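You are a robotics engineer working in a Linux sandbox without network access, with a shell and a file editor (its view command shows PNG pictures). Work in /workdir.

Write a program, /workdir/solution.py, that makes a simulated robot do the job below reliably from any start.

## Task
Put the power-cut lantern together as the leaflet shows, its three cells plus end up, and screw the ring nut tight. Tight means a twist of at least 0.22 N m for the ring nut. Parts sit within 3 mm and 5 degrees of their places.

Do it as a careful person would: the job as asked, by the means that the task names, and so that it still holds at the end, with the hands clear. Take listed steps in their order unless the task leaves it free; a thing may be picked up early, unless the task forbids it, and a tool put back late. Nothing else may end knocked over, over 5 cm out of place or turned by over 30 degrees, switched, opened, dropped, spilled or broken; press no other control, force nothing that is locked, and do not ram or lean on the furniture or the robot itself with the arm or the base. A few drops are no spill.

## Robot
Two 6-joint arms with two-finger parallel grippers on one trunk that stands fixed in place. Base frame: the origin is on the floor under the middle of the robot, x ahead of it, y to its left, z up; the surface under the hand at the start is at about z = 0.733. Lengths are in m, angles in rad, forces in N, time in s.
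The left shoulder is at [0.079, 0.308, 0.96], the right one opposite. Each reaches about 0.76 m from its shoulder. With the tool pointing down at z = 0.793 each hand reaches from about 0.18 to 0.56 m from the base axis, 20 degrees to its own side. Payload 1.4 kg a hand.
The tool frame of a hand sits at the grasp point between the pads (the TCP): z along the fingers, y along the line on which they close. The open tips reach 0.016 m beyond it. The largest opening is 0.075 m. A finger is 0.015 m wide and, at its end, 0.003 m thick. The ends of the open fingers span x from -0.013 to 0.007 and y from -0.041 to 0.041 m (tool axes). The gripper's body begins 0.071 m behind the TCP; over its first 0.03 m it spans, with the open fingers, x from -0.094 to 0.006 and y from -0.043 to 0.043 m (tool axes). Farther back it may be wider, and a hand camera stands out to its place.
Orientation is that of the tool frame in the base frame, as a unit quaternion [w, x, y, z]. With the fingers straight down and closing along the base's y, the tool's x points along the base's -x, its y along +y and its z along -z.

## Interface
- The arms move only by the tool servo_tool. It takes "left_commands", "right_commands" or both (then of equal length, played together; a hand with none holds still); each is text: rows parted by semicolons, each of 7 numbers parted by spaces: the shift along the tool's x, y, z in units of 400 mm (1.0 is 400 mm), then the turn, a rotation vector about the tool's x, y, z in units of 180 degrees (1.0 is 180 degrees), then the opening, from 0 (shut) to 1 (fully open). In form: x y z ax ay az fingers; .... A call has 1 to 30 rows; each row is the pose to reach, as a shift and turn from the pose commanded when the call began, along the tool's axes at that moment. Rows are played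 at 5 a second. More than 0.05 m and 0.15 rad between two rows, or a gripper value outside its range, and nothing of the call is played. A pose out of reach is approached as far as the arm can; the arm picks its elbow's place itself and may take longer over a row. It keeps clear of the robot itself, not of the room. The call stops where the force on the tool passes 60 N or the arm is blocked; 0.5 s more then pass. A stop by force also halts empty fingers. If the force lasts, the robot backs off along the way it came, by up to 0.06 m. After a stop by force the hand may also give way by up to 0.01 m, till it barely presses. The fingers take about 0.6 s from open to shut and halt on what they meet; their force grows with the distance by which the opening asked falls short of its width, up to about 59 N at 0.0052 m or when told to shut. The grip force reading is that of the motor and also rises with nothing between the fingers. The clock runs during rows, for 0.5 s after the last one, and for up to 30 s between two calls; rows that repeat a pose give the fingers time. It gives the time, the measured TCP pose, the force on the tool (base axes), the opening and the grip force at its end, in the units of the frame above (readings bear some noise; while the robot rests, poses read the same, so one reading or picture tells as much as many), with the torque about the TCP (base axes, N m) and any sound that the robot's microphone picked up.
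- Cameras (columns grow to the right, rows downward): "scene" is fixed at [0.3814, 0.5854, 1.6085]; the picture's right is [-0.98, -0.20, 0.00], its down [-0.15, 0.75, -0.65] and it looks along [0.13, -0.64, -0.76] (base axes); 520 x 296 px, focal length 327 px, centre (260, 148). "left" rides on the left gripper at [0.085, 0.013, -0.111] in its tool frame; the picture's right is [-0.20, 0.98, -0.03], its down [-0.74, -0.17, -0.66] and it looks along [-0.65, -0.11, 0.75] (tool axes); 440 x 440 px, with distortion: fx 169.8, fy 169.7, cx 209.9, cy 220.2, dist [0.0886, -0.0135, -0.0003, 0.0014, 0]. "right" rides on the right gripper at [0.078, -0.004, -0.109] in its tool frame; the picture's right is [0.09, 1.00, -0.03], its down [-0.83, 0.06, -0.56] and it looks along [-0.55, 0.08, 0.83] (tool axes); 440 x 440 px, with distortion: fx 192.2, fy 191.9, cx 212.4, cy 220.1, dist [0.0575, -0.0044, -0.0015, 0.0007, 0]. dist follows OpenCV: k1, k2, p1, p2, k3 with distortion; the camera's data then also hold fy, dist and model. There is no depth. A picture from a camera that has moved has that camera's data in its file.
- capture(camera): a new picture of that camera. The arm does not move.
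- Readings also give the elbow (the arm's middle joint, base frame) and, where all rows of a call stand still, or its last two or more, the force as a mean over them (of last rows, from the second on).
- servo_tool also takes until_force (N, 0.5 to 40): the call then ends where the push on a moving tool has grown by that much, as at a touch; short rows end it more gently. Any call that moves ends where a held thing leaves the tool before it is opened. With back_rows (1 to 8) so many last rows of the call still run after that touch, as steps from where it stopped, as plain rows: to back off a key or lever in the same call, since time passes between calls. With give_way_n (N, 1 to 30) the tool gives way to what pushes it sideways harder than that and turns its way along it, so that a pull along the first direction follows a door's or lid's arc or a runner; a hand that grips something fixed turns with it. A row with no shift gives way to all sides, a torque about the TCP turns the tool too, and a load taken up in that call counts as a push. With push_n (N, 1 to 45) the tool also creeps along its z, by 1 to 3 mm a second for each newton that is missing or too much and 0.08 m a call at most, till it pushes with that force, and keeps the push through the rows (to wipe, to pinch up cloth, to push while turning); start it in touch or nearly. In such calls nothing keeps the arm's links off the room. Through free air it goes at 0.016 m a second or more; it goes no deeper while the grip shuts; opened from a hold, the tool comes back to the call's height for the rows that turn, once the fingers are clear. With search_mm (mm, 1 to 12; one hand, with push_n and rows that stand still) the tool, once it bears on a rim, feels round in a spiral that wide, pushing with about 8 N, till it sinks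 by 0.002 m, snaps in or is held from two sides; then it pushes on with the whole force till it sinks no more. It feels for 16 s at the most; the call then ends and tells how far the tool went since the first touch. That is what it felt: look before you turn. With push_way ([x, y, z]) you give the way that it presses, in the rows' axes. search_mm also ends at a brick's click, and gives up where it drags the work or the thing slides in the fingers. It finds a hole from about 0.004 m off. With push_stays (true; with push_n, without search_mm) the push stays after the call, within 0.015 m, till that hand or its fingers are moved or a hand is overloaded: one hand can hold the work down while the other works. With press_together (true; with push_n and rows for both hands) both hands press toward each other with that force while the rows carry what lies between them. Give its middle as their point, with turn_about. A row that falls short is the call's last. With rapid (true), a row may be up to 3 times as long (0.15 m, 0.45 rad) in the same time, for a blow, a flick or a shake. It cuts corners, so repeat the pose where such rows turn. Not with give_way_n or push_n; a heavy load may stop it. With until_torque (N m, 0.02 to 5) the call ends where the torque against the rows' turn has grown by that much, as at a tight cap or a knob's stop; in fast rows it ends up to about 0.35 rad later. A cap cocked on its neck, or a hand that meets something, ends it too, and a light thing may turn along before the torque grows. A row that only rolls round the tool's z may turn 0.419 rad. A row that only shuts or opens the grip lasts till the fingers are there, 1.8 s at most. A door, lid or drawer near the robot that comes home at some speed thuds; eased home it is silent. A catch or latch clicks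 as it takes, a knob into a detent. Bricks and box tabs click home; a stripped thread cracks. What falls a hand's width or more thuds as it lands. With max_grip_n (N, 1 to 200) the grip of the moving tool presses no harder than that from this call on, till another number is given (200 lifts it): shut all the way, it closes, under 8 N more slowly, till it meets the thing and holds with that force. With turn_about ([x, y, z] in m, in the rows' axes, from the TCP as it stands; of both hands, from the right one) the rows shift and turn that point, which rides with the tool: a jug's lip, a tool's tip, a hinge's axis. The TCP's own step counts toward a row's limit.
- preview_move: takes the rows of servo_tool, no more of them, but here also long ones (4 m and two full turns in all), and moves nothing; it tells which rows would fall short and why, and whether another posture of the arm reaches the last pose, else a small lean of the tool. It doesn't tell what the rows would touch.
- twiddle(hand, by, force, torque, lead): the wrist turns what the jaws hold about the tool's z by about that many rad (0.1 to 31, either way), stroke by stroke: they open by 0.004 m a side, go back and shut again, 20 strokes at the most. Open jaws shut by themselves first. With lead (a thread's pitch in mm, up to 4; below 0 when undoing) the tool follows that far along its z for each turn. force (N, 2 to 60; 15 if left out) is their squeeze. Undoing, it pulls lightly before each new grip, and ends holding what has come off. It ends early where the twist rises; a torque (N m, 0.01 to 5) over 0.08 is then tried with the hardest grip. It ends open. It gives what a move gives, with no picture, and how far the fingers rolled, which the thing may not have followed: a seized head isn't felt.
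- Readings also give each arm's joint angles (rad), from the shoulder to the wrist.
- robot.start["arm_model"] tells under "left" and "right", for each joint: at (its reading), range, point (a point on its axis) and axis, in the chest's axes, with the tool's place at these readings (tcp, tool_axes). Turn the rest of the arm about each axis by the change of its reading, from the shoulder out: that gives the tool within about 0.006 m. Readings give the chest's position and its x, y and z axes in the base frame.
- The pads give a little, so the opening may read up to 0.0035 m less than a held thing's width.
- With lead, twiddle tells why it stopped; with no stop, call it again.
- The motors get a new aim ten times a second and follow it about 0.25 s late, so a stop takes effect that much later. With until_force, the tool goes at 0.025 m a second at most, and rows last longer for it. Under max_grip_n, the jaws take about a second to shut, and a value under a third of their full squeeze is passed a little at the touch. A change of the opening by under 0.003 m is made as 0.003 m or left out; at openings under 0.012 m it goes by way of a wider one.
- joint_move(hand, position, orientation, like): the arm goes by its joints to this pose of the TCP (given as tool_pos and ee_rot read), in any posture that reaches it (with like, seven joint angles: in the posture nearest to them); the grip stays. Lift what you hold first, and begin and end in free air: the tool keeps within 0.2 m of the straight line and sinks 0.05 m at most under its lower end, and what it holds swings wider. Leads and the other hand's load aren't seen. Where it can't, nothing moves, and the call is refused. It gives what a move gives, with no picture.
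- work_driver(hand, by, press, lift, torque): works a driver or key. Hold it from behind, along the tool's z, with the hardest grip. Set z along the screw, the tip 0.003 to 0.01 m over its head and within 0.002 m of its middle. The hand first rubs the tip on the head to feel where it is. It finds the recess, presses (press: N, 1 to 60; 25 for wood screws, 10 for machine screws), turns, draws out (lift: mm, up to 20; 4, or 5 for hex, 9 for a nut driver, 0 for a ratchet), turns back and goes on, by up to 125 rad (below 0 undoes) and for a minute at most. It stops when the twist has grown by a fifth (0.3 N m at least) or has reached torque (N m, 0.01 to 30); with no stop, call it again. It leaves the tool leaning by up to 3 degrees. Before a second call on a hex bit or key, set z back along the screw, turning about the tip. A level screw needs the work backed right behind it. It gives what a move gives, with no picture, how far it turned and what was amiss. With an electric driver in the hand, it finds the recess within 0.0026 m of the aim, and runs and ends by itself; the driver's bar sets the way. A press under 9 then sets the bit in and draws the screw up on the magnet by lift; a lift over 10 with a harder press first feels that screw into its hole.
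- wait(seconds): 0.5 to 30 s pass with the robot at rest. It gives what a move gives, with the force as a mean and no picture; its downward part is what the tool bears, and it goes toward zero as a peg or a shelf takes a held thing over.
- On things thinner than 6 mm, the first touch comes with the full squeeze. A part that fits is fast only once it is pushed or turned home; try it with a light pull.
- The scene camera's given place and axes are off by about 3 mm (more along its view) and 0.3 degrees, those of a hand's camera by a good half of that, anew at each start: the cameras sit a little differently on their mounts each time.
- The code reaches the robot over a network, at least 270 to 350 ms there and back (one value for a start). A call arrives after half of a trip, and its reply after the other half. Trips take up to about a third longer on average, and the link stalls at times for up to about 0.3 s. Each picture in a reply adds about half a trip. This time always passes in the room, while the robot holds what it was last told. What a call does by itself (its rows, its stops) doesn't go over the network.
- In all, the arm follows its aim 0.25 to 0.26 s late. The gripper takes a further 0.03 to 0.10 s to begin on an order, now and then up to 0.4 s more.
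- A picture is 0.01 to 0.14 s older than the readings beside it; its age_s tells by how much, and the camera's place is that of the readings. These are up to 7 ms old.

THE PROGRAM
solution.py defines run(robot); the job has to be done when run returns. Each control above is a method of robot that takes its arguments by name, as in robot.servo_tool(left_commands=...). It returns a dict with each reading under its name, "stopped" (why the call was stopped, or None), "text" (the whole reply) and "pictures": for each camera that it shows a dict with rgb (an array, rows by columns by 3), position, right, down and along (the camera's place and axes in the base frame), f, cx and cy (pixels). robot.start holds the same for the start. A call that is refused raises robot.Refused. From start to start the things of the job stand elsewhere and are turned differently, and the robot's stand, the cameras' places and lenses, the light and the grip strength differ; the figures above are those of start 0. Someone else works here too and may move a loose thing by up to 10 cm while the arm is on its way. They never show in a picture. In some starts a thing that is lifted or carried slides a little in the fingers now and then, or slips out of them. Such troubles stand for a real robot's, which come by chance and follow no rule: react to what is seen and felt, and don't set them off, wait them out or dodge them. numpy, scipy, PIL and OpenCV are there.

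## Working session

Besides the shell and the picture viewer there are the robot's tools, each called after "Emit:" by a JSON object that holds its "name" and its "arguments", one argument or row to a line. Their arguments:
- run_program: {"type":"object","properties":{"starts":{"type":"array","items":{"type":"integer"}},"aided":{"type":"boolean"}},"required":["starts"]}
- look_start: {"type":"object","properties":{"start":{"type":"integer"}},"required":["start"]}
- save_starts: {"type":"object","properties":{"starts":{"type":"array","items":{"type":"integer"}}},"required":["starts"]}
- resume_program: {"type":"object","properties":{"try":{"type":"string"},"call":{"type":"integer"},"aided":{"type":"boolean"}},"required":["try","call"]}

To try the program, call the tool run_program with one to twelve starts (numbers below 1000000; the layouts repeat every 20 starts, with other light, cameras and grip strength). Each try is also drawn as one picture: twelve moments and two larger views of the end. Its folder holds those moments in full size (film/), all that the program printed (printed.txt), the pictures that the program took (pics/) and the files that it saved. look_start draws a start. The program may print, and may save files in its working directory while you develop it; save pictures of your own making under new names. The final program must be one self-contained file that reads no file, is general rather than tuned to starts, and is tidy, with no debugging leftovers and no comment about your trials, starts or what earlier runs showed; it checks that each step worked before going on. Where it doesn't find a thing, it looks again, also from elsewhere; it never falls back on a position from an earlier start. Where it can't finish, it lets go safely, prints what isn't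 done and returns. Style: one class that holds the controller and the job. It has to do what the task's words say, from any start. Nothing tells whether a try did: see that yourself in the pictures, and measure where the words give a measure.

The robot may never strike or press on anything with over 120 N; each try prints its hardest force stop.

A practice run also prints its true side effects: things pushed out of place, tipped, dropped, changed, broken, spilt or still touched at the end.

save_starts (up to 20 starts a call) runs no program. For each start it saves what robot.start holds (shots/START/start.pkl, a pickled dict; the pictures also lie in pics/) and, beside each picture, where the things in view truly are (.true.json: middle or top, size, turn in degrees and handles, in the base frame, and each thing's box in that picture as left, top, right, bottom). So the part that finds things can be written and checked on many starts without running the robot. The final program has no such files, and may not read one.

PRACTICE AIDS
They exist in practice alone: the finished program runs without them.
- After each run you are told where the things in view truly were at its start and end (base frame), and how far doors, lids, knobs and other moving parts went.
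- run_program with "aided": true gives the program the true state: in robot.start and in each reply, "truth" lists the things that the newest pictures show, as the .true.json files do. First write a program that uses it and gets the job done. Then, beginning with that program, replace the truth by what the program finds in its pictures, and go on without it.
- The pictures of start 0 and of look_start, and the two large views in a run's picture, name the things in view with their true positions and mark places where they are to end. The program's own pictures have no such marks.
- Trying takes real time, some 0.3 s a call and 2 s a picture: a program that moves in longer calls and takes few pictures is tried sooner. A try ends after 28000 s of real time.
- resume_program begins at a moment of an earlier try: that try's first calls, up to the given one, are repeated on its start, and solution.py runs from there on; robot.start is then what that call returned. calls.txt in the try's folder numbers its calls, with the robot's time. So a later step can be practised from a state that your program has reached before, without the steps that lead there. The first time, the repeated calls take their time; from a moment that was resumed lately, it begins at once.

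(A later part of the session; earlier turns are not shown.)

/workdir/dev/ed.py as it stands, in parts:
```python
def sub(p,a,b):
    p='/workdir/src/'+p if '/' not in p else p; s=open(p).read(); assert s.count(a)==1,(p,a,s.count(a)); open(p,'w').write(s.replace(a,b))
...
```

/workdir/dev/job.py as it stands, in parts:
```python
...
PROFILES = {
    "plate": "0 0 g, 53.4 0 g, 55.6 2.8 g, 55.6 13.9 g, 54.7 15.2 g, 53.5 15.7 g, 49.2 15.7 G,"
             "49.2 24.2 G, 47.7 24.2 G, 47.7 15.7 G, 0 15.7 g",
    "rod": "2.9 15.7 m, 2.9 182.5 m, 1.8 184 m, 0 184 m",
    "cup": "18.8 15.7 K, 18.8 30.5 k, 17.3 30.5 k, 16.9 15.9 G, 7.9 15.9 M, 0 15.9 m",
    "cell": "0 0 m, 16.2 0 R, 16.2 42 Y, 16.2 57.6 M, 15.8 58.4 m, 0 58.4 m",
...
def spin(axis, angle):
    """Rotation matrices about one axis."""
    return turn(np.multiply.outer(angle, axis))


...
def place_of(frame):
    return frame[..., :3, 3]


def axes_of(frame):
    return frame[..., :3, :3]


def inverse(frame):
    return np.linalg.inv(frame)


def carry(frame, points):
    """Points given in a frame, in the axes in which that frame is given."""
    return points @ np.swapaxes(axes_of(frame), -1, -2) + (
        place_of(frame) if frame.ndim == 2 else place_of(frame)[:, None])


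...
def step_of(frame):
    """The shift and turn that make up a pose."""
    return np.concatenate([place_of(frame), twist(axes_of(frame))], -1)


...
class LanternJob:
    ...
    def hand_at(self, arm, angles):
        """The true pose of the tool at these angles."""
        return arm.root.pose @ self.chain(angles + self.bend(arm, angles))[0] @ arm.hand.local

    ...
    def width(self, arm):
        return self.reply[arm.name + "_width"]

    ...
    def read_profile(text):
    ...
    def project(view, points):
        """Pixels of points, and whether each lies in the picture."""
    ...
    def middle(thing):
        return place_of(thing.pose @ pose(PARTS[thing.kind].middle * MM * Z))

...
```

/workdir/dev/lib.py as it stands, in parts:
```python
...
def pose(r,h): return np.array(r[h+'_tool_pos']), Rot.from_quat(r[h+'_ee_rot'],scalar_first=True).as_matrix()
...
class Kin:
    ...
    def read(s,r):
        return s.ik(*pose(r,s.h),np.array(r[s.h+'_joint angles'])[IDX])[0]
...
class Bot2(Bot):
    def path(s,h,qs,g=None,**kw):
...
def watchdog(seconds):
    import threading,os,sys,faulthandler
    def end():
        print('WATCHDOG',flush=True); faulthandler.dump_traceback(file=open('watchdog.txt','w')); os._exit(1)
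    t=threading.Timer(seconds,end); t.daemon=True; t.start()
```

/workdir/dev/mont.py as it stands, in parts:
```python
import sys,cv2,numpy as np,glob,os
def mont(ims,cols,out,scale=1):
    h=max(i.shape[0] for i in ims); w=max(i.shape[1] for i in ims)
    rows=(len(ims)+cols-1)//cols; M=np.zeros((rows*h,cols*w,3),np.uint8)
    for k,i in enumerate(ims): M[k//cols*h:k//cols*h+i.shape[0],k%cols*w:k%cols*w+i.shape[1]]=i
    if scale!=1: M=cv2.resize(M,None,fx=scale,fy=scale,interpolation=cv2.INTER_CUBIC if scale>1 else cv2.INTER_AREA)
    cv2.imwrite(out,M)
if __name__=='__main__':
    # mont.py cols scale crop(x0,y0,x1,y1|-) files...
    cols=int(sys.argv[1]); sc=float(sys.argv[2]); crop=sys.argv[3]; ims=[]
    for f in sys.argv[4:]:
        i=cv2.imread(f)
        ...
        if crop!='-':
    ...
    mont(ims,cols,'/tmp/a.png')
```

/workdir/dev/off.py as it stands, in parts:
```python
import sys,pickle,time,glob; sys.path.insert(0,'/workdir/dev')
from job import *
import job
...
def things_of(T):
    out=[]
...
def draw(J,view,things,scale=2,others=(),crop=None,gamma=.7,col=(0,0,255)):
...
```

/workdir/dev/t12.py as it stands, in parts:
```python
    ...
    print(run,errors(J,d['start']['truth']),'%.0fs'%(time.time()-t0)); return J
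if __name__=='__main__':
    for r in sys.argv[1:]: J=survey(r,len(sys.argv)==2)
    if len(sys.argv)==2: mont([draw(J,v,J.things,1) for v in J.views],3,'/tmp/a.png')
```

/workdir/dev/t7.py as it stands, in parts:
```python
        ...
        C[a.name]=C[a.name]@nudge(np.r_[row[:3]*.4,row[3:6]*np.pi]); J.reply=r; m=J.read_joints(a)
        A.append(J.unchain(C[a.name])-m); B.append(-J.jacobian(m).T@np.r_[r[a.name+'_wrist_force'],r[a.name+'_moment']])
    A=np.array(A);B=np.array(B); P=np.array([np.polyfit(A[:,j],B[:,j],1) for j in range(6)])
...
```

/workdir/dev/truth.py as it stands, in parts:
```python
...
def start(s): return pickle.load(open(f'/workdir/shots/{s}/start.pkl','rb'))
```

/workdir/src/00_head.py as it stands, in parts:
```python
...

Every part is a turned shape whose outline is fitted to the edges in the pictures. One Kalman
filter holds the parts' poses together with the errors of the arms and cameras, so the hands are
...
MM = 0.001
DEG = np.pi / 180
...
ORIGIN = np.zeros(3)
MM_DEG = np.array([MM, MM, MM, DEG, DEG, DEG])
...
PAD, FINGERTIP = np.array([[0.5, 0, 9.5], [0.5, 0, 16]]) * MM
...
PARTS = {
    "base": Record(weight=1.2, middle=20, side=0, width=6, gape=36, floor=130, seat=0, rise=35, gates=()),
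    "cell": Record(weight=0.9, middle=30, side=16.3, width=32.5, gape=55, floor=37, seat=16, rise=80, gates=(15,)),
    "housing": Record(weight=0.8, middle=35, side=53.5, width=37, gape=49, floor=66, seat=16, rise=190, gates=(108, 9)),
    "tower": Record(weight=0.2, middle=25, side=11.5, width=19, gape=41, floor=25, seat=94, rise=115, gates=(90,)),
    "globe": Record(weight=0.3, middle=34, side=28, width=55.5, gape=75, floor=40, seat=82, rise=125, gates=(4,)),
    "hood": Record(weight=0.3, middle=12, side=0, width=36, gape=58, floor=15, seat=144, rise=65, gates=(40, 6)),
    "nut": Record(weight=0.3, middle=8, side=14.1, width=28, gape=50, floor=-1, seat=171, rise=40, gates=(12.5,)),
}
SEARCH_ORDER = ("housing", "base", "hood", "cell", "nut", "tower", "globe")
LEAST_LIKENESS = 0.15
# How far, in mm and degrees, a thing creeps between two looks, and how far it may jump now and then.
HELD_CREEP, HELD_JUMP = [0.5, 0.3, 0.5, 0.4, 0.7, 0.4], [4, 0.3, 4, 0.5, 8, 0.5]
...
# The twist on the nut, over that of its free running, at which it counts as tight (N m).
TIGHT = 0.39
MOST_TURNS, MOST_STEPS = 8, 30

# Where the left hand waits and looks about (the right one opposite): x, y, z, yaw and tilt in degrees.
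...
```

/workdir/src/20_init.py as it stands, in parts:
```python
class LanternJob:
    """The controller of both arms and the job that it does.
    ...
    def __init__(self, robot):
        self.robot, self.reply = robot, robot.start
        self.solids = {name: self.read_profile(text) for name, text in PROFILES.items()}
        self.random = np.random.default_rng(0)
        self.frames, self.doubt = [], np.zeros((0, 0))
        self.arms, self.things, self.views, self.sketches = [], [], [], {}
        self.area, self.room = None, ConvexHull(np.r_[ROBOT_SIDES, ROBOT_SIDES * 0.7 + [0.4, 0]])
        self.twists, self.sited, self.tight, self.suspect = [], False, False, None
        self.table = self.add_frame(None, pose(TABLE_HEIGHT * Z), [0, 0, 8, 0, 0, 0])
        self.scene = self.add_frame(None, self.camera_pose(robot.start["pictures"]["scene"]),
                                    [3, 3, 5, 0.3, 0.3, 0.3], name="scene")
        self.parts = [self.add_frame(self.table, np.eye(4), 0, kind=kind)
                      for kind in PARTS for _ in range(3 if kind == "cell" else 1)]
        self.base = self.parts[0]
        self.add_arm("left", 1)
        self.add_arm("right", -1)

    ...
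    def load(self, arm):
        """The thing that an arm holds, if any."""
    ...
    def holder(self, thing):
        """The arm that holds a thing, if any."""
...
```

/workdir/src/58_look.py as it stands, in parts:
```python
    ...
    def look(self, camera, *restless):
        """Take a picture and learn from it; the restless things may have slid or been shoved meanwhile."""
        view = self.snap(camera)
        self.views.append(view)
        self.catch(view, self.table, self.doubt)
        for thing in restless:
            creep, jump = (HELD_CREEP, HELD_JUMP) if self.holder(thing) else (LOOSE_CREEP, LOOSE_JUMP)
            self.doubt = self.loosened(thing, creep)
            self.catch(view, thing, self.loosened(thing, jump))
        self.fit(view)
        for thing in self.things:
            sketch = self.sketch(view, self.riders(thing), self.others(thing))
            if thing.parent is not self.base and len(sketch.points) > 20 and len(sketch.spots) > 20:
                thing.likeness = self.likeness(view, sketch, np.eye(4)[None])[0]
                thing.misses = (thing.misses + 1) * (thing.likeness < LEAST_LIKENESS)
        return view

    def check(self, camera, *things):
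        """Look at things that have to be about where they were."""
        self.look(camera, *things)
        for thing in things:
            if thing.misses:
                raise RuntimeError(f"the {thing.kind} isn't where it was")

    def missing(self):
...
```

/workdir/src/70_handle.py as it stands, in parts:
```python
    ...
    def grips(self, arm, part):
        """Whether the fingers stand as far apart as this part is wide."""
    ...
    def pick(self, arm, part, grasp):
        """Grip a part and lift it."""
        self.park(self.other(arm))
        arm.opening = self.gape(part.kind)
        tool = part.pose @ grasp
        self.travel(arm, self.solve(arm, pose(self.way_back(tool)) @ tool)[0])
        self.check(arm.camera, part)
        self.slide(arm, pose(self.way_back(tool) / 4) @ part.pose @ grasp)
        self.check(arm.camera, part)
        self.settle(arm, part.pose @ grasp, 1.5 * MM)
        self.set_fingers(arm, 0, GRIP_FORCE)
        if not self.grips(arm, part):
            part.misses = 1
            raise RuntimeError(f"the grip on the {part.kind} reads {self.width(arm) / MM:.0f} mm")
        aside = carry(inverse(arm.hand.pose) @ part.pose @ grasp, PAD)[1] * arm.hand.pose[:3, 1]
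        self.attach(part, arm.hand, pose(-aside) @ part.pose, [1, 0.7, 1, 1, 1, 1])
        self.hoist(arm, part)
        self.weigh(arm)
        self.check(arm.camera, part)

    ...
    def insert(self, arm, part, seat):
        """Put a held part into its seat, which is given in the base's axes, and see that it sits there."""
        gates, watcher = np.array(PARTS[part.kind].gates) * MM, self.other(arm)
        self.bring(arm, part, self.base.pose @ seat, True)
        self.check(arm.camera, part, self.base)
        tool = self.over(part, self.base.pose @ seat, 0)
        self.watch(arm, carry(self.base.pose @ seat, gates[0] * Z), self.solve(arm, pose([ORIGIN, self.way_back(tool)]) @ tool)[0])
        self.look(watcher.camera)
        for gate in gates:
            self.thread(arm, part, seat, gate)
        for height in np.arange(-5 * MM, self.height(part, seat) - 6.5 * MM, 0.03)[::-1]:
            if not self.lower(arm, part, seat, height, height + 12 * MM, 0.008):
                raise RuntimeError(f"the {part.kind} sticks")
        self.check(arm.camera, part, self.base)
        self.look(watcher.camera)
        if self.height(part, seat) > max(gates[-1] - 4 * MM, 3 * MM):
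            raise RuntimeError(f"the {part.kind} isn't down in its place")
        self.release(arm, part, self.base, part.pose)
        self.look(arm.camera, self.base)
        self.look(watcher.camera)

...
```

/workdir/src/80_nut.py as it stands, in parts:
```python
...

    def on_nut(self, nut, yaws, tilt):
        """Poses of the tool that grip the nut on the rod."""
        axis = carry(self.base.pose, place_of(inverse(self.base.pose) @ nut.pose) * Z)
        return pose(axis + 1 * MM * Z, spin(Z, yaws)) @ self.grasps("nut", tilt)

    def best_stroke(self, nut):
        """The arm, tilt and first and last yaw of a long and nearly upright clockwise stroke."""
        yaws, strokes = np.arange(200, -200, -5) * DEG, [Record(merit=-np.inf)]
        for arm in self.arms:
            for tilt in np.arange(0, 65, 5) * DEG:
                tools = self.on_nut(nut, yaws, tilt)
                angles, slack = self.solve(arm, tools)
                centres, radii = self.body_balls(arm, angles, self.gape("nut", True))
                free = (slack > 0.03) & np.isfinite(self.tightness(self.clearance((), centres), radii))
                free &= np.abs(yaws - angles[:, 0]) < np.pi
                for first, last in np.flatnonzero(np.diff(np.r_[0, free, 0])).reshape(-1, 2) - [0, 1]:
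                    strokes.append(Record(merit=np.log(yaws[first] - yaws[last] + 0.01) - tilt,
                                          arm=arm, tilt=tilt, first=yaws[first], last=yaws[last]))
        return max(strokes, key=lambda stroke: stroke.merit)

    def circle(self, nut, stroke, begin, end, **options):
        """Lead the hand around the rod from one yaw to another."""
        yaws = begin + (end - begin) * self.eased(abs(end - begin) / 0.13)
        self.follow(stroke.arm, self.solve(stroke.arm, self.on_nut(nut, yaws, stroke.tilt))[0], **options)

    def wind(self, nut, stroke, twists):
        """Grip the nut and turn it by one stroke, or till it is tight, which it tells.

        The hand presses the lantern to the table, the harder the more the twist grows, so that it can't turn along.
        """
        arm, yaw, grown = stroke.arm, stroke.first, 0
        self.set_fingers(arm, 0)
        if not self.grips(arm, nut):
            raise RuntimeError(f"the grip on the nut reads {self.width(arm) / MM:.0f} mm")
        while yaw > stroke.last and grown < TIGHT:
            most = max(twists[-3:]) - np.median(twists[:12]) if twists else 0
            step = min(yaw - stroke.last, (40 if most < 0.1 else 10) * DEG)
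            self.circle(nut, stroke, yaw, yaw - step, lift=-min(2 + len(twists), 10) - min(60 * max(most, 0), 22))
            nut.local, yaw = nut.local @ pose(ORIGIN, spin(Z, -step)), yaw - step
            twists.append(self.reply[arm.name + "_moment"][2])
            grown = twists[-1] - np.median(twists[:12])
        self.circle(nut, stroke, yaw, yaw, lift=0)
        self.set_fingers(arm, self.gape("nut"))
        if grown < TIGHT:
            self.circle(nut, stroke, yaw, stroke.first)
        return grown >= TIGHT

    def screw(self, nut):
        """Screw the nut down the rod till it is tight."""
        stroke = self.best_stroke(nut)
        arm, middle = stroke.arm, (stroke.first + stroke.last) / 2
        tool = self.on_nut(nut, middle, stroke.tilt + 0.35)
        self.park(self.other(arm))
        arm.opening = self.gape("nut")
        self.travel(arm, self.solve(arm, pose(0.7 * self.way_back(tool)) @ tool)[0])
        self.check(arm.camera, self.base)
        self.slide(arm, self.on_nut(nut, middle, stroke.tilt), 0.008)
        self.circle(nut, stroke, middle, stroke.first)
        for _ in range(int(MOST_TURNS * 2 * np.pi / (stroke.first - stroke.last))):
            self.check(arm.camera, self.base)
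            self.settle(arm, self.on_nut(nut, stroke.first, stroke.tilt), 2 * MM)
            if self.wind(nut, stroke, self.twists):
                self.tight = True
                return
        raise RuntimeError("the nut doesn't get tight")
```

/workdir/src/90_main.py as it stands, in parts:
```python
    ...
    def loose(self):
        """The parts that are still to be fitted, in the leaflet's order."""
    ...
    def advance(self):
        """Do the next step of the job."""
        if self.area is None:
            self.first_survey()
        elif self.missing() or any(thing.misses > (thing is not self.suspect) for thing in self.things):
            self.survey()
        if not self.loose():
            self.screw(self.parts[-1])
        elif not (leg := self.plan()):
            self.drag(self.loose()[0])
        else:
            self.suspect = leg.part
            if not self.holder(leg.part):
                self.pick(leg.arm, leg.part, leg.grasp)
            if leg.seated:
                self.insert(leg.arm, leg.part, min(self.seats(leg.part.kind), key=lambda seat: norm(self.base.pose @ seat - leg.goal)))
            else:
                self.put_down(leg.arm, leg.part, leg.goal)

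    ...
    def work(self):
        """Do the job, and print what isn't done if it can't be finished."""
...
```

```bash
cd /workdir && df -h . | tail -1; du -sh runs; ls runs/015_start12/pics | head -5; cat > /tmp/e6.py <<'E'
import sys; sys.path.insert(0,'/workdir/dev')
from ed import *
sub('00_head.py','seat=171, rise=40, gates=(12.5,)','seat=175, rise=36, gates=(8.5,)')
sub('70_handle.py','> max(gates[-1] - 4 * MM, 3 * MM):','> 3.5 * MM:')
sub('70_handle.py','part.misses = 1','part.misses = LOST')
sub('58_look.py','''            if thing.misses:
''','''            if not self.grips(arm, thing) if (arm := self.holder(thing)) else thing.misses:
                thing.misses = LOST
''')
sub('00_head.py','LEAST_LIKENESS = 0.15\n','''# A picture misses a thing that suits it less than LEAST_LIKENESS; after LOST misses in a row it is sought anew.
LEAST_LIKENESS, LOST = 0.15, 2
''')
sub('20_init.py','self.twists, self.sited, self.tight, self.suspect = [], False, False, None','self.twists, self.sited, self.tight = [], False, False')
sub('90_main.py','any(thing.misses > (thing is not self.suspect) for thing in self.things)','any(thing.misses >= LOST for thing in self.things)')
sub('90_main.py','            self.suspect = leg.part\n','')
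s=open('/workdir/src/80_nut.py').read().replace('on_nut(self, nut, ','on_nut(self, ').replace('on_nut(nut, ','on_nut(').replace('best_stroke(self, nut)','best_stroke(self)').replace('best_stroke(nut)','best_stroke()').replace('circle(self, nut, ','circle(self, ').replace('circle(nut, ','circle(')
s=s.replace('''        axis = carry(self.base.pose, place_of(inverse(self.base.pose) @ nut.pose) * Z)
        return pose(axis + 1 * MM * Z, spin''','''        return pose(carry(self.base.pose, (PARTS["nut"].seat - 1.5) * MM * Z), spin''').replace('nut.local @ pose(ORIGIN, spin(Z, -step))','nut.local @ pose(-step * THREAD_LEAD * Z, spin(Z, -step))')
open('/workdir/src/80_nut.py','w').write(s)
sub('00_head.py','TIGHT = 0.39\n','TIGHT = 0.39\nTHREAD_LEAD = 1 * MM / (2 * np.pi)\n')
E
python3 /tmp/e6.py; dev/build.sh
cat > dev/rec.py <<'E'
# dev helpers for runs: recording proxy, truth comparison
import os; os.environ['OMP_NUM_THREADS']=os.environ['OPENBLAS_NUM_THREADS']='1'
from off import *
from lib import watchdog
import traceback
class Rec:
    def __init__(s,robot): s.robot=robot; s.start=robot.start; s.Refused=robot.Refused; s.n=0; s.truth=robot.start.get('truth') or []; s.f=open('log.txt','w',buffering=1)
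    def __getattr__(s,n):
        def f(**k):
            r=getattr(s.robot,n)(**k); s.n+=1; s.last=r
            if n=='capture': s.truth=r.get('truth') or []
            extra=[l for l in r['text'].split('\n') if not l.startswith(('clock','left_','right_','chest','left joints','right joints','truth')) and l.strip()]
            if extra and n!='capture': print('#%d !!'%s.n,' / '.join(extra)[:300],file=s.f)
            return r
        return f
def errors(J,T):
    T=things_of(T); o=[]
    for p in J.things:
        c=[(J.middle(p)-J.middle(t))/MM for t in T if t.kind==p.kind]
        if c: o.append('%s %.0f %.0f %.0f'%(p.kind[:3],*min(c,key=norm)))
    return ' | '.join(o)+' missing '+str([p.kind for p in J.missing()])
class Dev(LanternJob):
    """logs every look and move to log.txt"""
    seatnow=None
    def say(s,*a): print('#%d t%.0f'%(s.robot.n,s.reply['clock']),*a,file=s.robot.f)
    def state(s): return {k:v for k,v in s.__dict__.items() if k not in('robot','views','sketches')}
    def dump(s): pickle.dump(s.state(),open('state%03d.pkl'%s.robot.n,'wb'))
    @classmethod
    def again(c,R,run,call):
        s=c.__new__(c); s.__dict__.update(pickle.load(open('/workdir/runs/%s/state%03d.pkl'%(run,call),'rb'))); s.robot=R; R.n=call; s.views=[]; s.sketches={}; return s
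    def rel(s):
        if s.seatnow is None: return ''
        p,seat=s.seatnow; M=inverse(s.base.pose@seat)@p.pose; d=axes_of(s.base.pose)@place_of(M)/MM; t=(p.pose[:2,2]-s.base.pose[:2,2])/DEG
        return ' rel %.1f %.1f %.1f tilt %.1f %.1f'%(*d,*t)
    def advance(s):
        s.dump(); s.say('STEP')
        try: super().advance()
        except RuntimeError as e:
            s.say('MISHAP',e,' > '.join(f.name for f in traceback.extract_tb(sys.exc_info()[2]) if 'rec.py' not in f.filename)); raise
    def insert(s,arm,part,seat):
        s.seatnow=(part,seat); s.say('INSERT',part.kind,arm.name)
        try: super().insert(arm,part,seat); s.say('SEATED',part.kind,s.rel())
        finally: s.seatnow=None
    def put_down(s,arm,part,goal): s.say('PUT',part.kind,arm.name,goal[:3,3],goal[:3,2]); return super().put_down(arm,part,goal)
    def drag(s,part): s.say('DRAG',part.kind); return super().drag(part)
    def survey(s):
        s.say('SURVEY',[(t.kind,t.misses) for t in s.things if t.misses],[p.kind for p in s.missing()]); super().survey()
    def search(s,views,kind,lying):
        r=super().search(views,kind,lying); s.say('search',kind,lying,'%.2f'%r.likeness,*((s.middle(r),r.pose[:3,2]) if r.likeness else ())); return r
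    def pick(s,arm,part,grasp):
        s.say('PICK',part.kind,arm.name,'angle %.0f'%(np.arccos(-grasp[2,2])/DEG),s.middle(part)); return super().pick(arm,part,grasp)
    def catch(s,view,frame,doubt):
        b=inverse(view.camera.pose)@frame.pose; super().catch(view,frame,doubt); d=step_of(inverse(b)@inverse(view.camera.pose)@frame.pose)/MM_DEG
        if norm(d)>.01: s.caught+=' CATCH %s %s'%(getattr(frame,'kind','table'),'%.0f %.0f %.0f/%.0f %.0f %.0f'%tuple(d) if frame is not s.table else '')
    def follow(s,arm,path,*a,**k):
        try: super().follow(arm,path,*a,**k)
        finally: s.say(arm.name[0],sys._getframe(1).f_code.co_name,sys._getframe(2).f_code.co_name,'miss %.1f %.1f %.1f'%tuple((carry(arm.hand.pose,PAD)-carry(s.hand_at(arm,path[-1]),PAD))/MM),'lift %.2f w %.1f'%(arm.lift,s.width(arm)/MM),'Fz %.0f Mz %.2f'%(s.reply[arm.name+'_wrist_force'][2],s.reply[arm.name+'_moment'][2]),s.rel())
    def look(s,camera,*a):
        st=pickle.dumps((s.state(),camera,a)); s.caught=''
        b=camera.pose; v=super().look(camera,*a); n=s.robot.n; pic=dict(s.robot.last['pictures'][camera.name]); pic['rgb']=cv2.imencode('.png',np.asarray(pic['rgb'],np.uint8))[1]
        pickle.dump((st,pic,s.robot.truth),open('look%03d.pkl'%n,'wb'))
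        cv2.imwrite('v%03d.jpg'%n,draw(s,v,s.things)); T=things_of(s.robot.truth); o=''
        if s.seatnow:
            p,seat=s.seatnow; B=[t for t in T if t.kind=='base']; P=[t for t in T if t.kind==p.kind]
            if B and P: o=' true %.0f %.0f %.0f'%tuple((min((t.pose[:3,3] for t in P),key=lambda q:norm(q-p.pose[:3,3]))-B[0].pose[:3,3]-axes_of(s.base.pose)@place_of(seat))/MM)
        elif not s.loose(): o=str([(t['centre'],t['yaw'],t['tilt']) for t in s.robot.truth if t['name'].split()[-1] in('nut','base')])
        L=' '.join('%s%s%.0f'%(t.kind[:2] if t.kind!='hood' else 'hd','*' if t in a else '',100*t.__dict__.pop('likeness')) for t in s.things if hasattr(t,'likeness'))
        s.say('look',camera.name,'fix %.1f %.1f %.1f'%tuple((carry(camera.pose,.14*Z)-carry(b,.14*Z))/MM),s.rel(),o,'[',L,']',s.caught); return v
def oops():
    e=sys.exc_info(); print('EXC',' > '.join('%s:%d'%(f.name,f.lineno) for f in traceback.extract_tb(e[2]) if 'rec.py' not in f.filename),repr(e[1])[:200])
def go(robot,*at,limit=4000):
    watchdog(limit); R=Rec(robot); t=time.time()
    J=Dev.again(R,*at) if at else Dev(R)
    try: J.work()
    except Exception: oops()
    print('real %.0f s, cpu %.0f s'%(time.time()-t,time.process_time()))
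E
cat > solution.py <<'E'
import sys; sys.path.insert(0,'/workdir/dev')
from rec import go
def run(robot): go(robot,limit=2500)
E
sed -i 's/MOST_TURNS, MOST_STEPS = 8, 30/MOST_TURNS, MOST_STEPS = 8, 18/' src/00_head.py; dev/build.sh
```

```text
/dev/vda        252G  4.0G   78G   5% /
2.5G	runs
000_left.json
000_left.png
000_right.json
000_right.png
000_scene.json
```

Emit:
{"name": "run_program", "arguments": {
  "starts": [2,6,9],
  "aided": true
}}

```text
start 2: the program ran to its end; ended at 1194 s after 478 calls; force stops 0; side effects: none; picture: runs/024_start2/film.png
truly, at the start (base frame, m): lantern base middle [0.543, -0.037, 0.822], turned 20.0 degrees; dry cell middle [0.447, 0.119, 0.76], turned -84.0 degrees; dry cell middle [0.292, -0.274, 0.76], turned -2.0 degrees; dry cell middle [0.459, -0.387, 0.76], turned -174.0 degrees; battery housing middle [0.587, 0.159, 0.769], turned 169.0 degrees; light tower middle [0.46, 0.271, 0.755], turned 115.0 degrees; lantern globe middle [0.372, 0.113, 0.764], turned 37.0 degrees; lantern hood middle [0.529, -0.192, 0.744], turned -55.0 degrees; ring nut middle [0.343, -0.07, 0.744], turned -148.0 degrees; leaflet middle [0.774, -0.219, 0.863], turned -107.0 degrees
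truly, at the end (base frame, m): lantern base middle [0.513, 0.034, 0.822], turned -24.0 degrees; battery housing middle [0.513, 0.034, 0.785], turned 120.0 degrees; light tower middle [0.513, 0.034, 0.849], turned 41.0 degrees; lantern globe middle [0.513, 0.035, 0.846], turned 2.0 degrees; lantern hood middle [0.512, 0.034, 0.888], turned -49.0 degrees; ring nut middle [0.513, 0.034, 0.923], turned -92.0 degrees
Trying again: the cell doesn't go in.
Trying again: the housing sticks.
Trying again: the tower isn't where it was.
Trying again: the tower isn't where it was.
Trying again: the grip on the nut reads 34 mm.
Trying again: the grip on the nut reads 34 mm.
Trying again: the grip on the nut reads 3 mm.
Trying again: the grip on the nut reads 34 mm.
Trying again: the grip on the nut reads 35 mm.
Not done: tightening the nut.
real 1362 s, cpu 158 s

start 6: the program ran to its end; ended at 1445 s after 609 calls; force stops 0; side effects: none; picture: runs/024_start6/film.png
truly, at the start (base frame, m): lantern base middle [0.478, -0.182, 0.82], turned -27.0 degrees; dry cell middle [0.507, -0.013, 0.758], turned -37.0 degrees; dry cell middle [0.472, 0.193, 0.758], turned 164.0 degrees; dry cell middle [0.39, -0.362, 0.758], turned -17.0 degrees; battery housing middle [0.656, -0.02, 0.767], turned 86.0 degrees; light tower middle [0.359, -0.456, 0.753], turned -11.0 degrees; lantern globe middle [0.613, 0.162, 0.762], turned -91.0 degrees; lantern hood middle [0.494, -0.409, 0.742], turned 78.0 degrees; ring nut middle [0.445, -0.077, 0.742], turned 19.0 degrees
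truly, at the end (base frame, m): lantern base middle [0.515, -0.232, 0.82], turned 35.0 degrees; battery housing middle [0.514, -0.232, 0.783], turned 145.0 degrees; light tower middle [0.68, -0.261, 0.739], turned 63.0 degrees; lantern globe middle [0.479, -0.002, 0.755], turned -47.0 degrees; lantern hood middle [0.494, -0.409, 0.742], turned 78.0 degrees; ring nut middle [0.445, -0.077, 0.742], turned 19.0 degrees
Trying again: the globe can't be put down as it is held.
Trying again: the globe doesn't go in.
Trying again: the globe doesn't go in.
Trying again: the globe doesn't go in.
Trying again: the globe doesn't go in.
Trying again: the globe doesn't go in.
Trying again: the globe doesn't go in.
Trying again: the globe doesn't go in.
Trying again: the globe doesn't go in.
Trying again: the globe sticks.
Trying again: the grip on the globe reads 36 mm.
Not done: fitting the globe, fitting the hood, fitting the nut, tightening the nut.
real 2099 s, cpu 68 s

start 9: the program ran to its end; ended at 1239 s after 522 calls; force stops 0; side effects: none; picture: runs/024_start9/film.png
truly, at the start (base frame, m): lantern base middle [0.646, -0.01, 0.829], turned 111.0 degrees; dry cell middle [0.435, -0.008, 0.767], turned 116.0 degrees; dry cell middle [0.641, -0.315, 0.767], turned -7.0 degrees; dry cell middle [0.365, 0.033, 0.767], turned -44.0 degrees; battery housing middle [0.501, 0.144, 0.776], turned -94.0 degrees; light tower middle [0.496, -0.104, 0.762], turned 93.0 degrees; lantern globe middle [0.421, 0.312, 0.771], turned 17.0 degrees; lantern hood middle [0.759, -0.175, 0.751], turned -16.0 degrees; ring nut middle [0.461, -0.129, 0.751], turned 113.0 degrees
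truly, at the end (base frame, m): lantern base middle [0.575, 0.027, 0.829], turned -23.0 degrees; battery housing middle [0.576, 0.027, 0.792], turned 140.0 degrees; light tower middle [0.576, 0.027, 0.856], turned -3.0 degrees; lantern globe middle [0.575, 0.027, 0.853], turned -175.0 degrees; lantern hood middle [0.575, 0.027, 0.895], turned -67.0 degrees; ring nut middle [0.575, 0.027, 0.928], turned -114.0 degrees
Trying again: the hood can't be put down as it is held.
Trying again: the grip on the nut reads 34 mm.
Trying again: the grip on the nut reads 34 mm.
Trying again: the grip on the nut reads 34 mm.
Trying again: the grip on the nut reads 34 mm.
Trying again: the grip on the nut reads 34 mm.
Trying again: a pose was out of reach.
Not done: tightening the nut.
real 1600 s, cpu 81 s
```

```bash
cd /workdir; grep -E "PICK|PUT|INSERT|SEATED|MISHAP|SURVEY|DRAG|search|!!" runs/024_start2/log.txt | cut -c1-170; grep -n -A22 "SEATED nut" runs/024_start2/log.txt | cut -c1-200
```

```text
#3 t7 search housing False 0.44 [0.5711 0.1625 0.768 ] [0. 0. 1.]
#3 t7 search base False 0.34 [ 0.5284 -0.0351  0.753 ] [0. 0. 1.]
#3 t7 search hood False 0.42 [ 0.5159 -0.1882  0.745 ] [0. 0. 1.]
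#3 t7 search cell False 0.60 [ 0.4455 -0.3815  0.763 ] [0. 0. 1.]
#3 t7 search cell False 0.58 [ 0.281  -0.2684  0.763 ] [0. 0. 1.]
#3 t7 search cell False 0.11 [ 0.1792 -0.4476  0.763 ] [0. 0. 1.]
#15 t37 search base False 0.34 [ 0.5316 -0.0341  0.7497] [0. 0. 1.]
#15 t37 search cell False 0.61 [0.4364 0.1234 0.7597] [0. 0. 1.]
#15 t37 search nut False 0.28 [ 0.3407 -0.0587  0.7377] [0. 0. 1.]
#15 t37 search nut True 0.50 [ 0.3411 -0.0613  0.7438] [-0.872  -0.4895  0.    ]
#15 t37 search tower False 0.40 [0.4497 0.2743 0.7547] [0. 0. 1.]
#15 t37 search globe False 0.42 [0.3618 0.1176 0.7637] [0. 0. 1.]
#20 t69 PICK base right angle 50 [ 0.5318 -0.0338  0.7496]
#29 t99 PUT base right [0.5    0.04   0.7296] [0. 0. 1.]
#37 t116 PICK cell right angle 50 [ 0.4484 -0.3851  0.7597]
#45 t136 INSERT cell right
#62 t169 SEATED cell  rel -0.2 -1.6 -0.0 tilt 0.6 0.4
#62 t169 PICK cell left angle 55 [ 0.2813 -0.2723  0.7601]
#72 t195 INSERT cell left
#104 t281 MISHAP the cell doesn't go in advance > insert > thread
#107 t286 INSERT cell left
#126 t322 SEATED cell  rel -0.1 0.5 0.0 tilt -0.2 -0.6
#126 t322 PICK cell right angle 50 [0.4351 0.1199 0.7599]
#137 t347 INSERT cell right
#154 t378 SEATED cell  rel 1.1 -0.3 -0.0 tilt -0.2 0.1
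#154 t378 PICK housing left angle 55 [0.5738 0.1571 0.7652]
#163 t400 INSERT housing left
#184 t456 MISHAP the housing sticks advance > insert > thread
#187 t462 INSERT housing left
#212 t509 SEATED housing  rel -0.3 -0.6 -0.2 tilt 0.1 0.0
#212 t509 PICK tower left angle 40 [0.4449 0.2693 0.7553]
#215 t519 MISHAP the tower isn't where it was advance > pick > check
#217 t523 SURVEY [('tower', 2)] []
#222 t530 PICK tower left angle 40 [0.445 0.269 0.755]
#224 t537 MISHAP the tower isn't where it was advance > pick > check
#226 t541 SURVEY [('tower', 2)] []
#235 t558 search tower False 0.33 [0.3968 0.3183 0.7548] [0. 0. 1.]
#235 t558 search tower True 0.22 [0.3214 0.1296 0.7413] [-0.2263 -0.974   0.    ]
#239 t600 search tower False 0.37 [0.397  0.3182 0.7547] [0. 0. 1.]
#239 t600 search tower True 0.20 [0.3192 0.1123 0.7412] [0.2407 0.9706 0.    ]
#239 t600 PICK tower left angle 30 [0.397  0.3182 0.7547]
#249 t654 INSERT tower left
#268 t692 SEATED tower  rel 1.3 -1.4 0.6 tilt -1.5 1.0
#268 t692 PICK globe right angle 35 [0.3576 0.1112 0.7636]
#278 t717 INSERT globe right
#308 t777 SEATED globe  rel -0.3 -0.6 -0.2 tilt 1.1 0.9
#308 t777 PICK hood right angle 35 [ 0.5139 -0.1958  0.7417]
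#318 t802 INSERT hood right
#341 t843 SEATED hood  rel 1.3 -0.2 -0.4 tilt -0.4 -0.3
#341 t843 PICK nut left angle 80 [ 0.3375 -0.0677  0.743 ]
#352 t873 INSERT nut left
#368 t908 SEATED nut  rel 0.9 -0.5 -0.2 tilt -0.4 -0.0
#385 t958 MISHAP the grip on the nut reads 34 mm advance > screw > wind
#427 t1068 MISHAP the grip on the nut reads 34 mm advance > screw > wind
#440 t1098 MISHAP the grip on the nut reads 3 mm advance > screw > wind
#452 t1128 MISHAP the grip on the nut reads 34 mm advance > screw > wind
#475 t1185 MISHAP the grip on the nut reads 35 mm advance > screw > wind
402:#368 t908 SEATED nut  rel 0.9 -0.5 -0.2 tilt -0.4 -0.0
403-#368 t908 STEP
404-#369 t915 r travel park miss -0.6 0.4 4.5 lift 0.00 w 46.3 Fz 2 Mz 0.04 
405-#370 t920 l travel screw miss -0.6 -0.4 0.2 lift 0.00 w 50.1 Fz 2 Mz 0.10 
406-#371 t920 look left fix -0.8 -3.1 1.4  [([0.515, 0.036, 0.822], -22.0, 0), ([0.515, 0.036, 0.925], 176.0, 0)] [ ba*40 ]  CATCH table 
407-#372 t925 l slide screw miss -0.2 1.7 0.4 lift 0.00 w 50.1 Fz -2 Mz 0.01 
408-#373 t929 l circle screw miss 0.8 -0.2 3.8 lift 0.00 w 50.1 Fz -1 Mz -0.11 
409-#374 t929 look left fix -0.2 0.2 0.4  [([0.515, 0.036, 0.822], -22.0, 0), ([0.515, 0.036, 0.925], 176.0, 0)] [ ba*39 ]  CATCH base 1 -1 -0/-0 -0 2
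410-#375 t932 l slide settle miss 1.1 0.1 2.5 lift 0.00 w 50.1 Fz 2 Mz -0.05 
411-#377 t937 l circle wind miss 0.5 1.3 0.7 lift -2.00 w 26.7 Fz 3 Mz 0.09 
412-#378 t940 l circle wind miss -0.1 1.2 0.2 lift -3.00 w 26.7 Fz 2 Mz 0.09 
413-#379 t943 l circle wind miss -0.4 1.5 -0.4 lift -4.00 w 26.7 Fz 2 Mz 0.09 
414-#380 t945 l circle wind miss -0.0 0.8 0.7 lift 0.00 w 26.7 Fz 4 Mz 0.08 
415-#382 t953 l circle wind miss 0.3 0.4 4.4 lift 0.00 w 49.7 Fz -2 Mz -0.06 
416-#383 t953 look left fix 1.0 -1.1 0.1  [([0.515, 0.036, 0.822], -22.0, 0), ([0.515, 0.036, 0.924], 55.0, 0)] [ ba*43 ]  CATCH table 
417-#384 t956 l slide settle miss 1.2 -0.2 -0.8 lift 0.00 w 49.7 Fz 1 Mz -0.10 
418-#385 t958 MISHAP the grip on the nut reads 34 mm advance > screw > wind
419-#387 t961 STEP
420-#388 t968 l travel screw miss -1.3 0.8 0.4 lift 0.00 w 49.7 Fz 1 Mz 0.06 
421-#389 t968 look left fix 0.0 -2.3 1.3  [([0.515, 0.036, 0.822], -22.0, 0), ([0.515, 0.036, 0.924], 55.0, 0)] [ ba*46 ]  CATCH table 
422-#390 t973 l slide screw miss -1.1 1.5 2.2 lift 0.00 w 49.7 Fz -2 Mz 0.04 
423-#391 t977 l circle screw miss 0.5 0.6 4.1 lift 0.00 w 49.7 Fz -2 Mz -0.04 
424-#392 t977 look left fix -0.2 -0.4 0.4  [([0.515, 0.036, 0.822], -22.0, 0), ([0.515, 0.036, 0.924], 55.0, 0)] [ ba*42 ] 
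```

```bash
cd /workdir && cat > dev/lg.sh <<'E'
#!/bin/bash
# lg.sh run from to [width]
awk -v a=$2 -v b=$3 '{n=substr($1,2)+0; if(n>=a&&n<=b){$2="";print}}' /workdir/runs/$1/log.txt | sed -E 's/ +/ /g; s/ lift/ L/; s/ Mz \S+//; s/miss/m/; s/ tilt/ t/' | cut -c1-${4:-170}
E
chmod +x dev/lg.sh; dev/lg.sh 024_start2 72 96; echo; dev/lg.sh 024_start2 107 126
```

```text
#72 look left fix -0.0 -0.3 -0.3 [ ce*57 ]
#72 INSERT cell left
#74 l travel bring m -0.1 -2.9 5.2 L 1.31 w 32.1 Fz -0 rel 0.7 -3.0 85.2 t -0.9 0.2
#75 look left fix 0.9 1.5 -0.8 rel 2.3 -1.5 84.2 t -1.1 0.3 true 2 -2 84 [ hd70 ba*50 ce*46 ] CATCH table
#76 r travel watch m 0.0 0.0 -1.9 L 0.00 w 42.1 Fz -2 rel 2.3 -1.5 84.2 t -1.1 0.3
#77 look right fix -1.0 -2.2 -0.4 rel 2.4 -1.6 84.2 t -1.1 0.3 true 2 -2 84 [ ho38 ce75 to43 gl53 ba63 ce63 ] CATCH table
#78 l slide lower m 0.2 0.5 -0.8 L 1.05 w 32.1 Fz -1 rel 0.1 0.3 80.3 t 0.2 0.3
#79 l slide lower m 1.6 -0.3 -0.0 L 1.05 w 32.1 Fz 1 rel 1.9 -0.5 51.0 t -0.4 0.2
#80 l slide thread m 0.4 -0.2 -1.1 L 1.05 w 32.1 Fz 2 rel 0.2 -0.2 19.9 t 0.2 -0.0
#81 look left fix -1.6 -2.4 0.5 rel -1.2 -1.1 20.5 t 0.6 -0.5 true -1 -2 20 [ hd75 ce80 ba*34 ce*51 ] CATCH table
#82 look right fix -0.2 -0.0 0.1 rel -1.1 -1.3 20.3 t 0.8 -0.8 true -1 -2 20 [ ho41 ce69 gl51 ba63 ce31 ]
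#83 l slide settle m -0.1 -0.1 0.4 L 1.05 w 32.1 Fz 1 rel -0.3 -0.1 19.4 t 0.2 -0.0
#84 l slide lower m 3.5 -5.2 13.5 L 1.05 w 32.1 Fz 6 rel 4.6 -6.6 15.6 t -1.4 1.8
#85 l jiggle lower m 8.5 -5.1 12.2 L 1.05 w 32.1 Fz 2 rel 10.4 -6.1 15.9 t -2.4 1.3
#86 l slide thread m -1.5 1.7 -1.8 L 1.05 w 32.1 Fz -3 rel -2.1 2.1 19.2 t 0.8 -0.5
#87 look left fix -3.0 -0.4 -1.3 rel -4.4 1.7 17.9 t 1.2 -0.8 true -5 1 17 [ ce73 ba*35 ce*45 ] CATCH table
#88 look right fix -0.2 0.1 0.1 rel -4.3 1.6 17.8 t 1.2 -0.9 true -5 0 17 [ ho41 ce70 gl54 ba63 ce36 ]
#89 l slide settle m 0.0 -0.3 0.4 L 1.05 w 32.1 Fz 0 rel 0.2 -0.4 19.5 t -0.1 0.1
#90 l slide lower m 6.4 -4.2 12.3 L 1.05 w 32.1 Fz 5 rel 8.1 -5.2 14.4 t -2.0 1.3
#91 l jiggle lower m 9.4 -4.5 12.3 L 1.05 w 32.1 Fz 2 rel 11.3 -5.1 14.9 t -2.3 0.8
#92 l slide thread m -2.3 0.9 -2.5 L 1.05 w 32.1 Fz -2 rel -2.7 1.1 18.5 t 0.6 -0.2
#93 look left fix 0.1 -0.5 -0.7 rel -2.6 0.7 17.8 t 0.7 -0.3 true -3 0 18 [ ce71 ba*34 ce*51 ]
#94 look right fix -0.1 0.1 0.1 rel -2.6 0.7 17.8 t 0.7 -0.4 true -3 0 18 [ ho39 ce68 gl54 ba63 ce36 ]
#95 l slide settle m 1.2 -0.6 1.5 L 1.05 w 32.1 Fz -2 rel 1.5 -0.7 20.6 t -0.4 0.2
#96 l slide settle m -0.1 0.5 -0.3 L 1.05 w 32.1 Fz -4 rel -0.0 0.6 18.7 t -0.1 -0.1

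#107 STEP
#107 INSERT cell left
#108 r travel park m -1.0 -0.1 3.5 L 0.00 w 54.0 Fz 2 rel 6.7 -2.9 74.6 t -1.3 0.5
#109 l travel bring m 1.5 -0.4 1.2 L 0.90 w 32.1 Fz -3 rel 1.8 -0.4 81.2 t -0.4 0.1
#110 look left fix 1.6 0.8 -0.1 rel 2.8 0.0 81.3 t -0.6 0.4 true 2 0 81 [ hd69 ba*47 ce*45 ] CATCH table
#111 r travel watch m -0.7 -0.6 -2.8 L 0.00 w 54.0 Fz -0 rel 2.9 -0.0 81.3 t -0.6 0.5
#112 look right fix -0.6 -0.4 -0.5 rel 2.9 -0.0 81.5 t -0.6 0.6 true 2 0 81 [ ho35 ce68 to39 gl41 ba57 ]
#113 l slide lower m 0.6 -0.2 0.1 L 0.83 w 32.1 Fz -3 rel 0.7 -0.2 81.1 t -0.2 0.0
#114 l slide lower m 0.5 0.3 1.0 L 0.83 w 32.1 Fz 0 rel 0.9 0.3 52.1 t -0.5 0.0
#115 l slide thread m 1.1 -0.2 1.2 L 0.83 w 32.1 Fz 1 rel 1.0 -0.2 22.2 t 0.1 -0.0
#116 look left fix -0.3 -0.2 2.2 rel 1.2 0.2 24.4 t 0.0 -0.3 true 0 -1 24 [ hd78 ce83 ba*33 ce*51 ] CATCH table
#117 look right fix -0.0 0.0 0.1 rel 1.1 0.3 24.4 t 0.0 -0.3 true 1 -1 24 [ ho21 ce67 to50 gl42 ba56 ce37 ]
#118 l slide settle m -0.6 -0.3 -0.3 L 0.83 w 32.1 Fz 2 rel -0.6 -0.3 18.6 t 0.1 -0.0
#119 l slide lower m -0.0 -0.5 0.1 L 0.83 w 32.1 Fz 2 rel -0.0 -0.5 2.1 t -0.0 0.1
#120 l slide lower m 0.9 -0.8 4.8 L 0.83 w 32.1 Fz 4 rel 1.1 -0.9 -0.2 t -0.3 0.2
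#121 look left fix -0.7 0.3 0.2 rel 0.3 -0.5 0.4 t -0.3 -0.2 true -1 -2 -0 [ hd70 ce49 ba*31 ce*31 ]
#122 look right fix 0.1 0.1 0.1 rel 0.1 -0.1 0.3 t -0.2 -0.5 true -1 -2 -0 [ ce66 gl42 ba53 ]
#124 l slide release m 0.6 -0.2 -0.8 L 0.00 w 42.1 Fz -2 rel 0.1 -0.1 0.3 t -0.2 -0.5
#125 look left fix -2.2 -5.3 -2.2 rel -0.1 0.5 0.1 t -0.3 -0.3 true 1 -2 -0 [ ho69 hd74 ce82 ba*46 ] CATCH table CATCH base 2 3 -0/0 -0 5
#126 look right fix -0.1 -0.3 0.0 rel -0.1 0.5 0.0 t -0.2 -0.6 true 1 -2 -0 [ ho31 ce60 to34 gl42 ba51 ]
#126 SEATED cell rel -0.1 0.5 0.0 t -0.2 -0.6
#126 STEP
#126 PICK cell right angle 50 [0.4351 0.1199 0.7599]
```

```bash
cd /workdir && cat > dev/lk.py <<'E'
# offline re-run of a recorded look: lk.py run n n n ... -> /tmp/a.png (crops round the base / load)
from off import *
def load(run,n):
    st,pic,T=pickle.load(open('/workdir/runs/%s/look%03d.pkl'%(run,n),'rb')); d,cam,a=pickle.loads(st); pic['rgb']=cv2.imdecode(pic['rgb'],1)
    J=LanternJob.__new__(LanternJob); J.__dict__.update(d); J.views=[]; J.sketches={}; J.solids={k:J.read_profile(t) for k,t in PROFILES.items()}
    J.robot=Record(capture=lambda camera:{'pictures':{camera:pic}}); return J,cam,a,T
def crop(J,v,point,scale=4,size=400,things=None):
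    im=draw(J,v,J.things if things is None else things,scale); c=(J.project(v,point)[0]+.5)*scale
    if v.image.shape[0]==440: c=440*scale-c
    return cv2.getRectSubPix(im,(size,size),tuple(np.round(c)+.5))
if __name__=='__main__':
    import os; ims=[]; sc=int(os.environ.get('S',3))
    for n in sys.argv[2:]:
        J,cam,a,T=load(sys.argv[1],int(n)); v=J.look(cam,*a); t=next(filter(J.holder,J.things),a[0] if a else J.things[-1])
        for th in ([None,[]] if os.environ.get('RAW') else [None]):
            im=crop(J,v,place_of(t.pose),sc,things=th); cv2.putText(im,n,(3,14),0,.5,(0,255,255)); ims.append(im)
    mont(ims,min(4,len(ims)),'/tmp/a.png')
E
cd dev; RAW=1 S=4 python3 lk.py 024_start2 81 82 116 117
```

```text
(no output)
```

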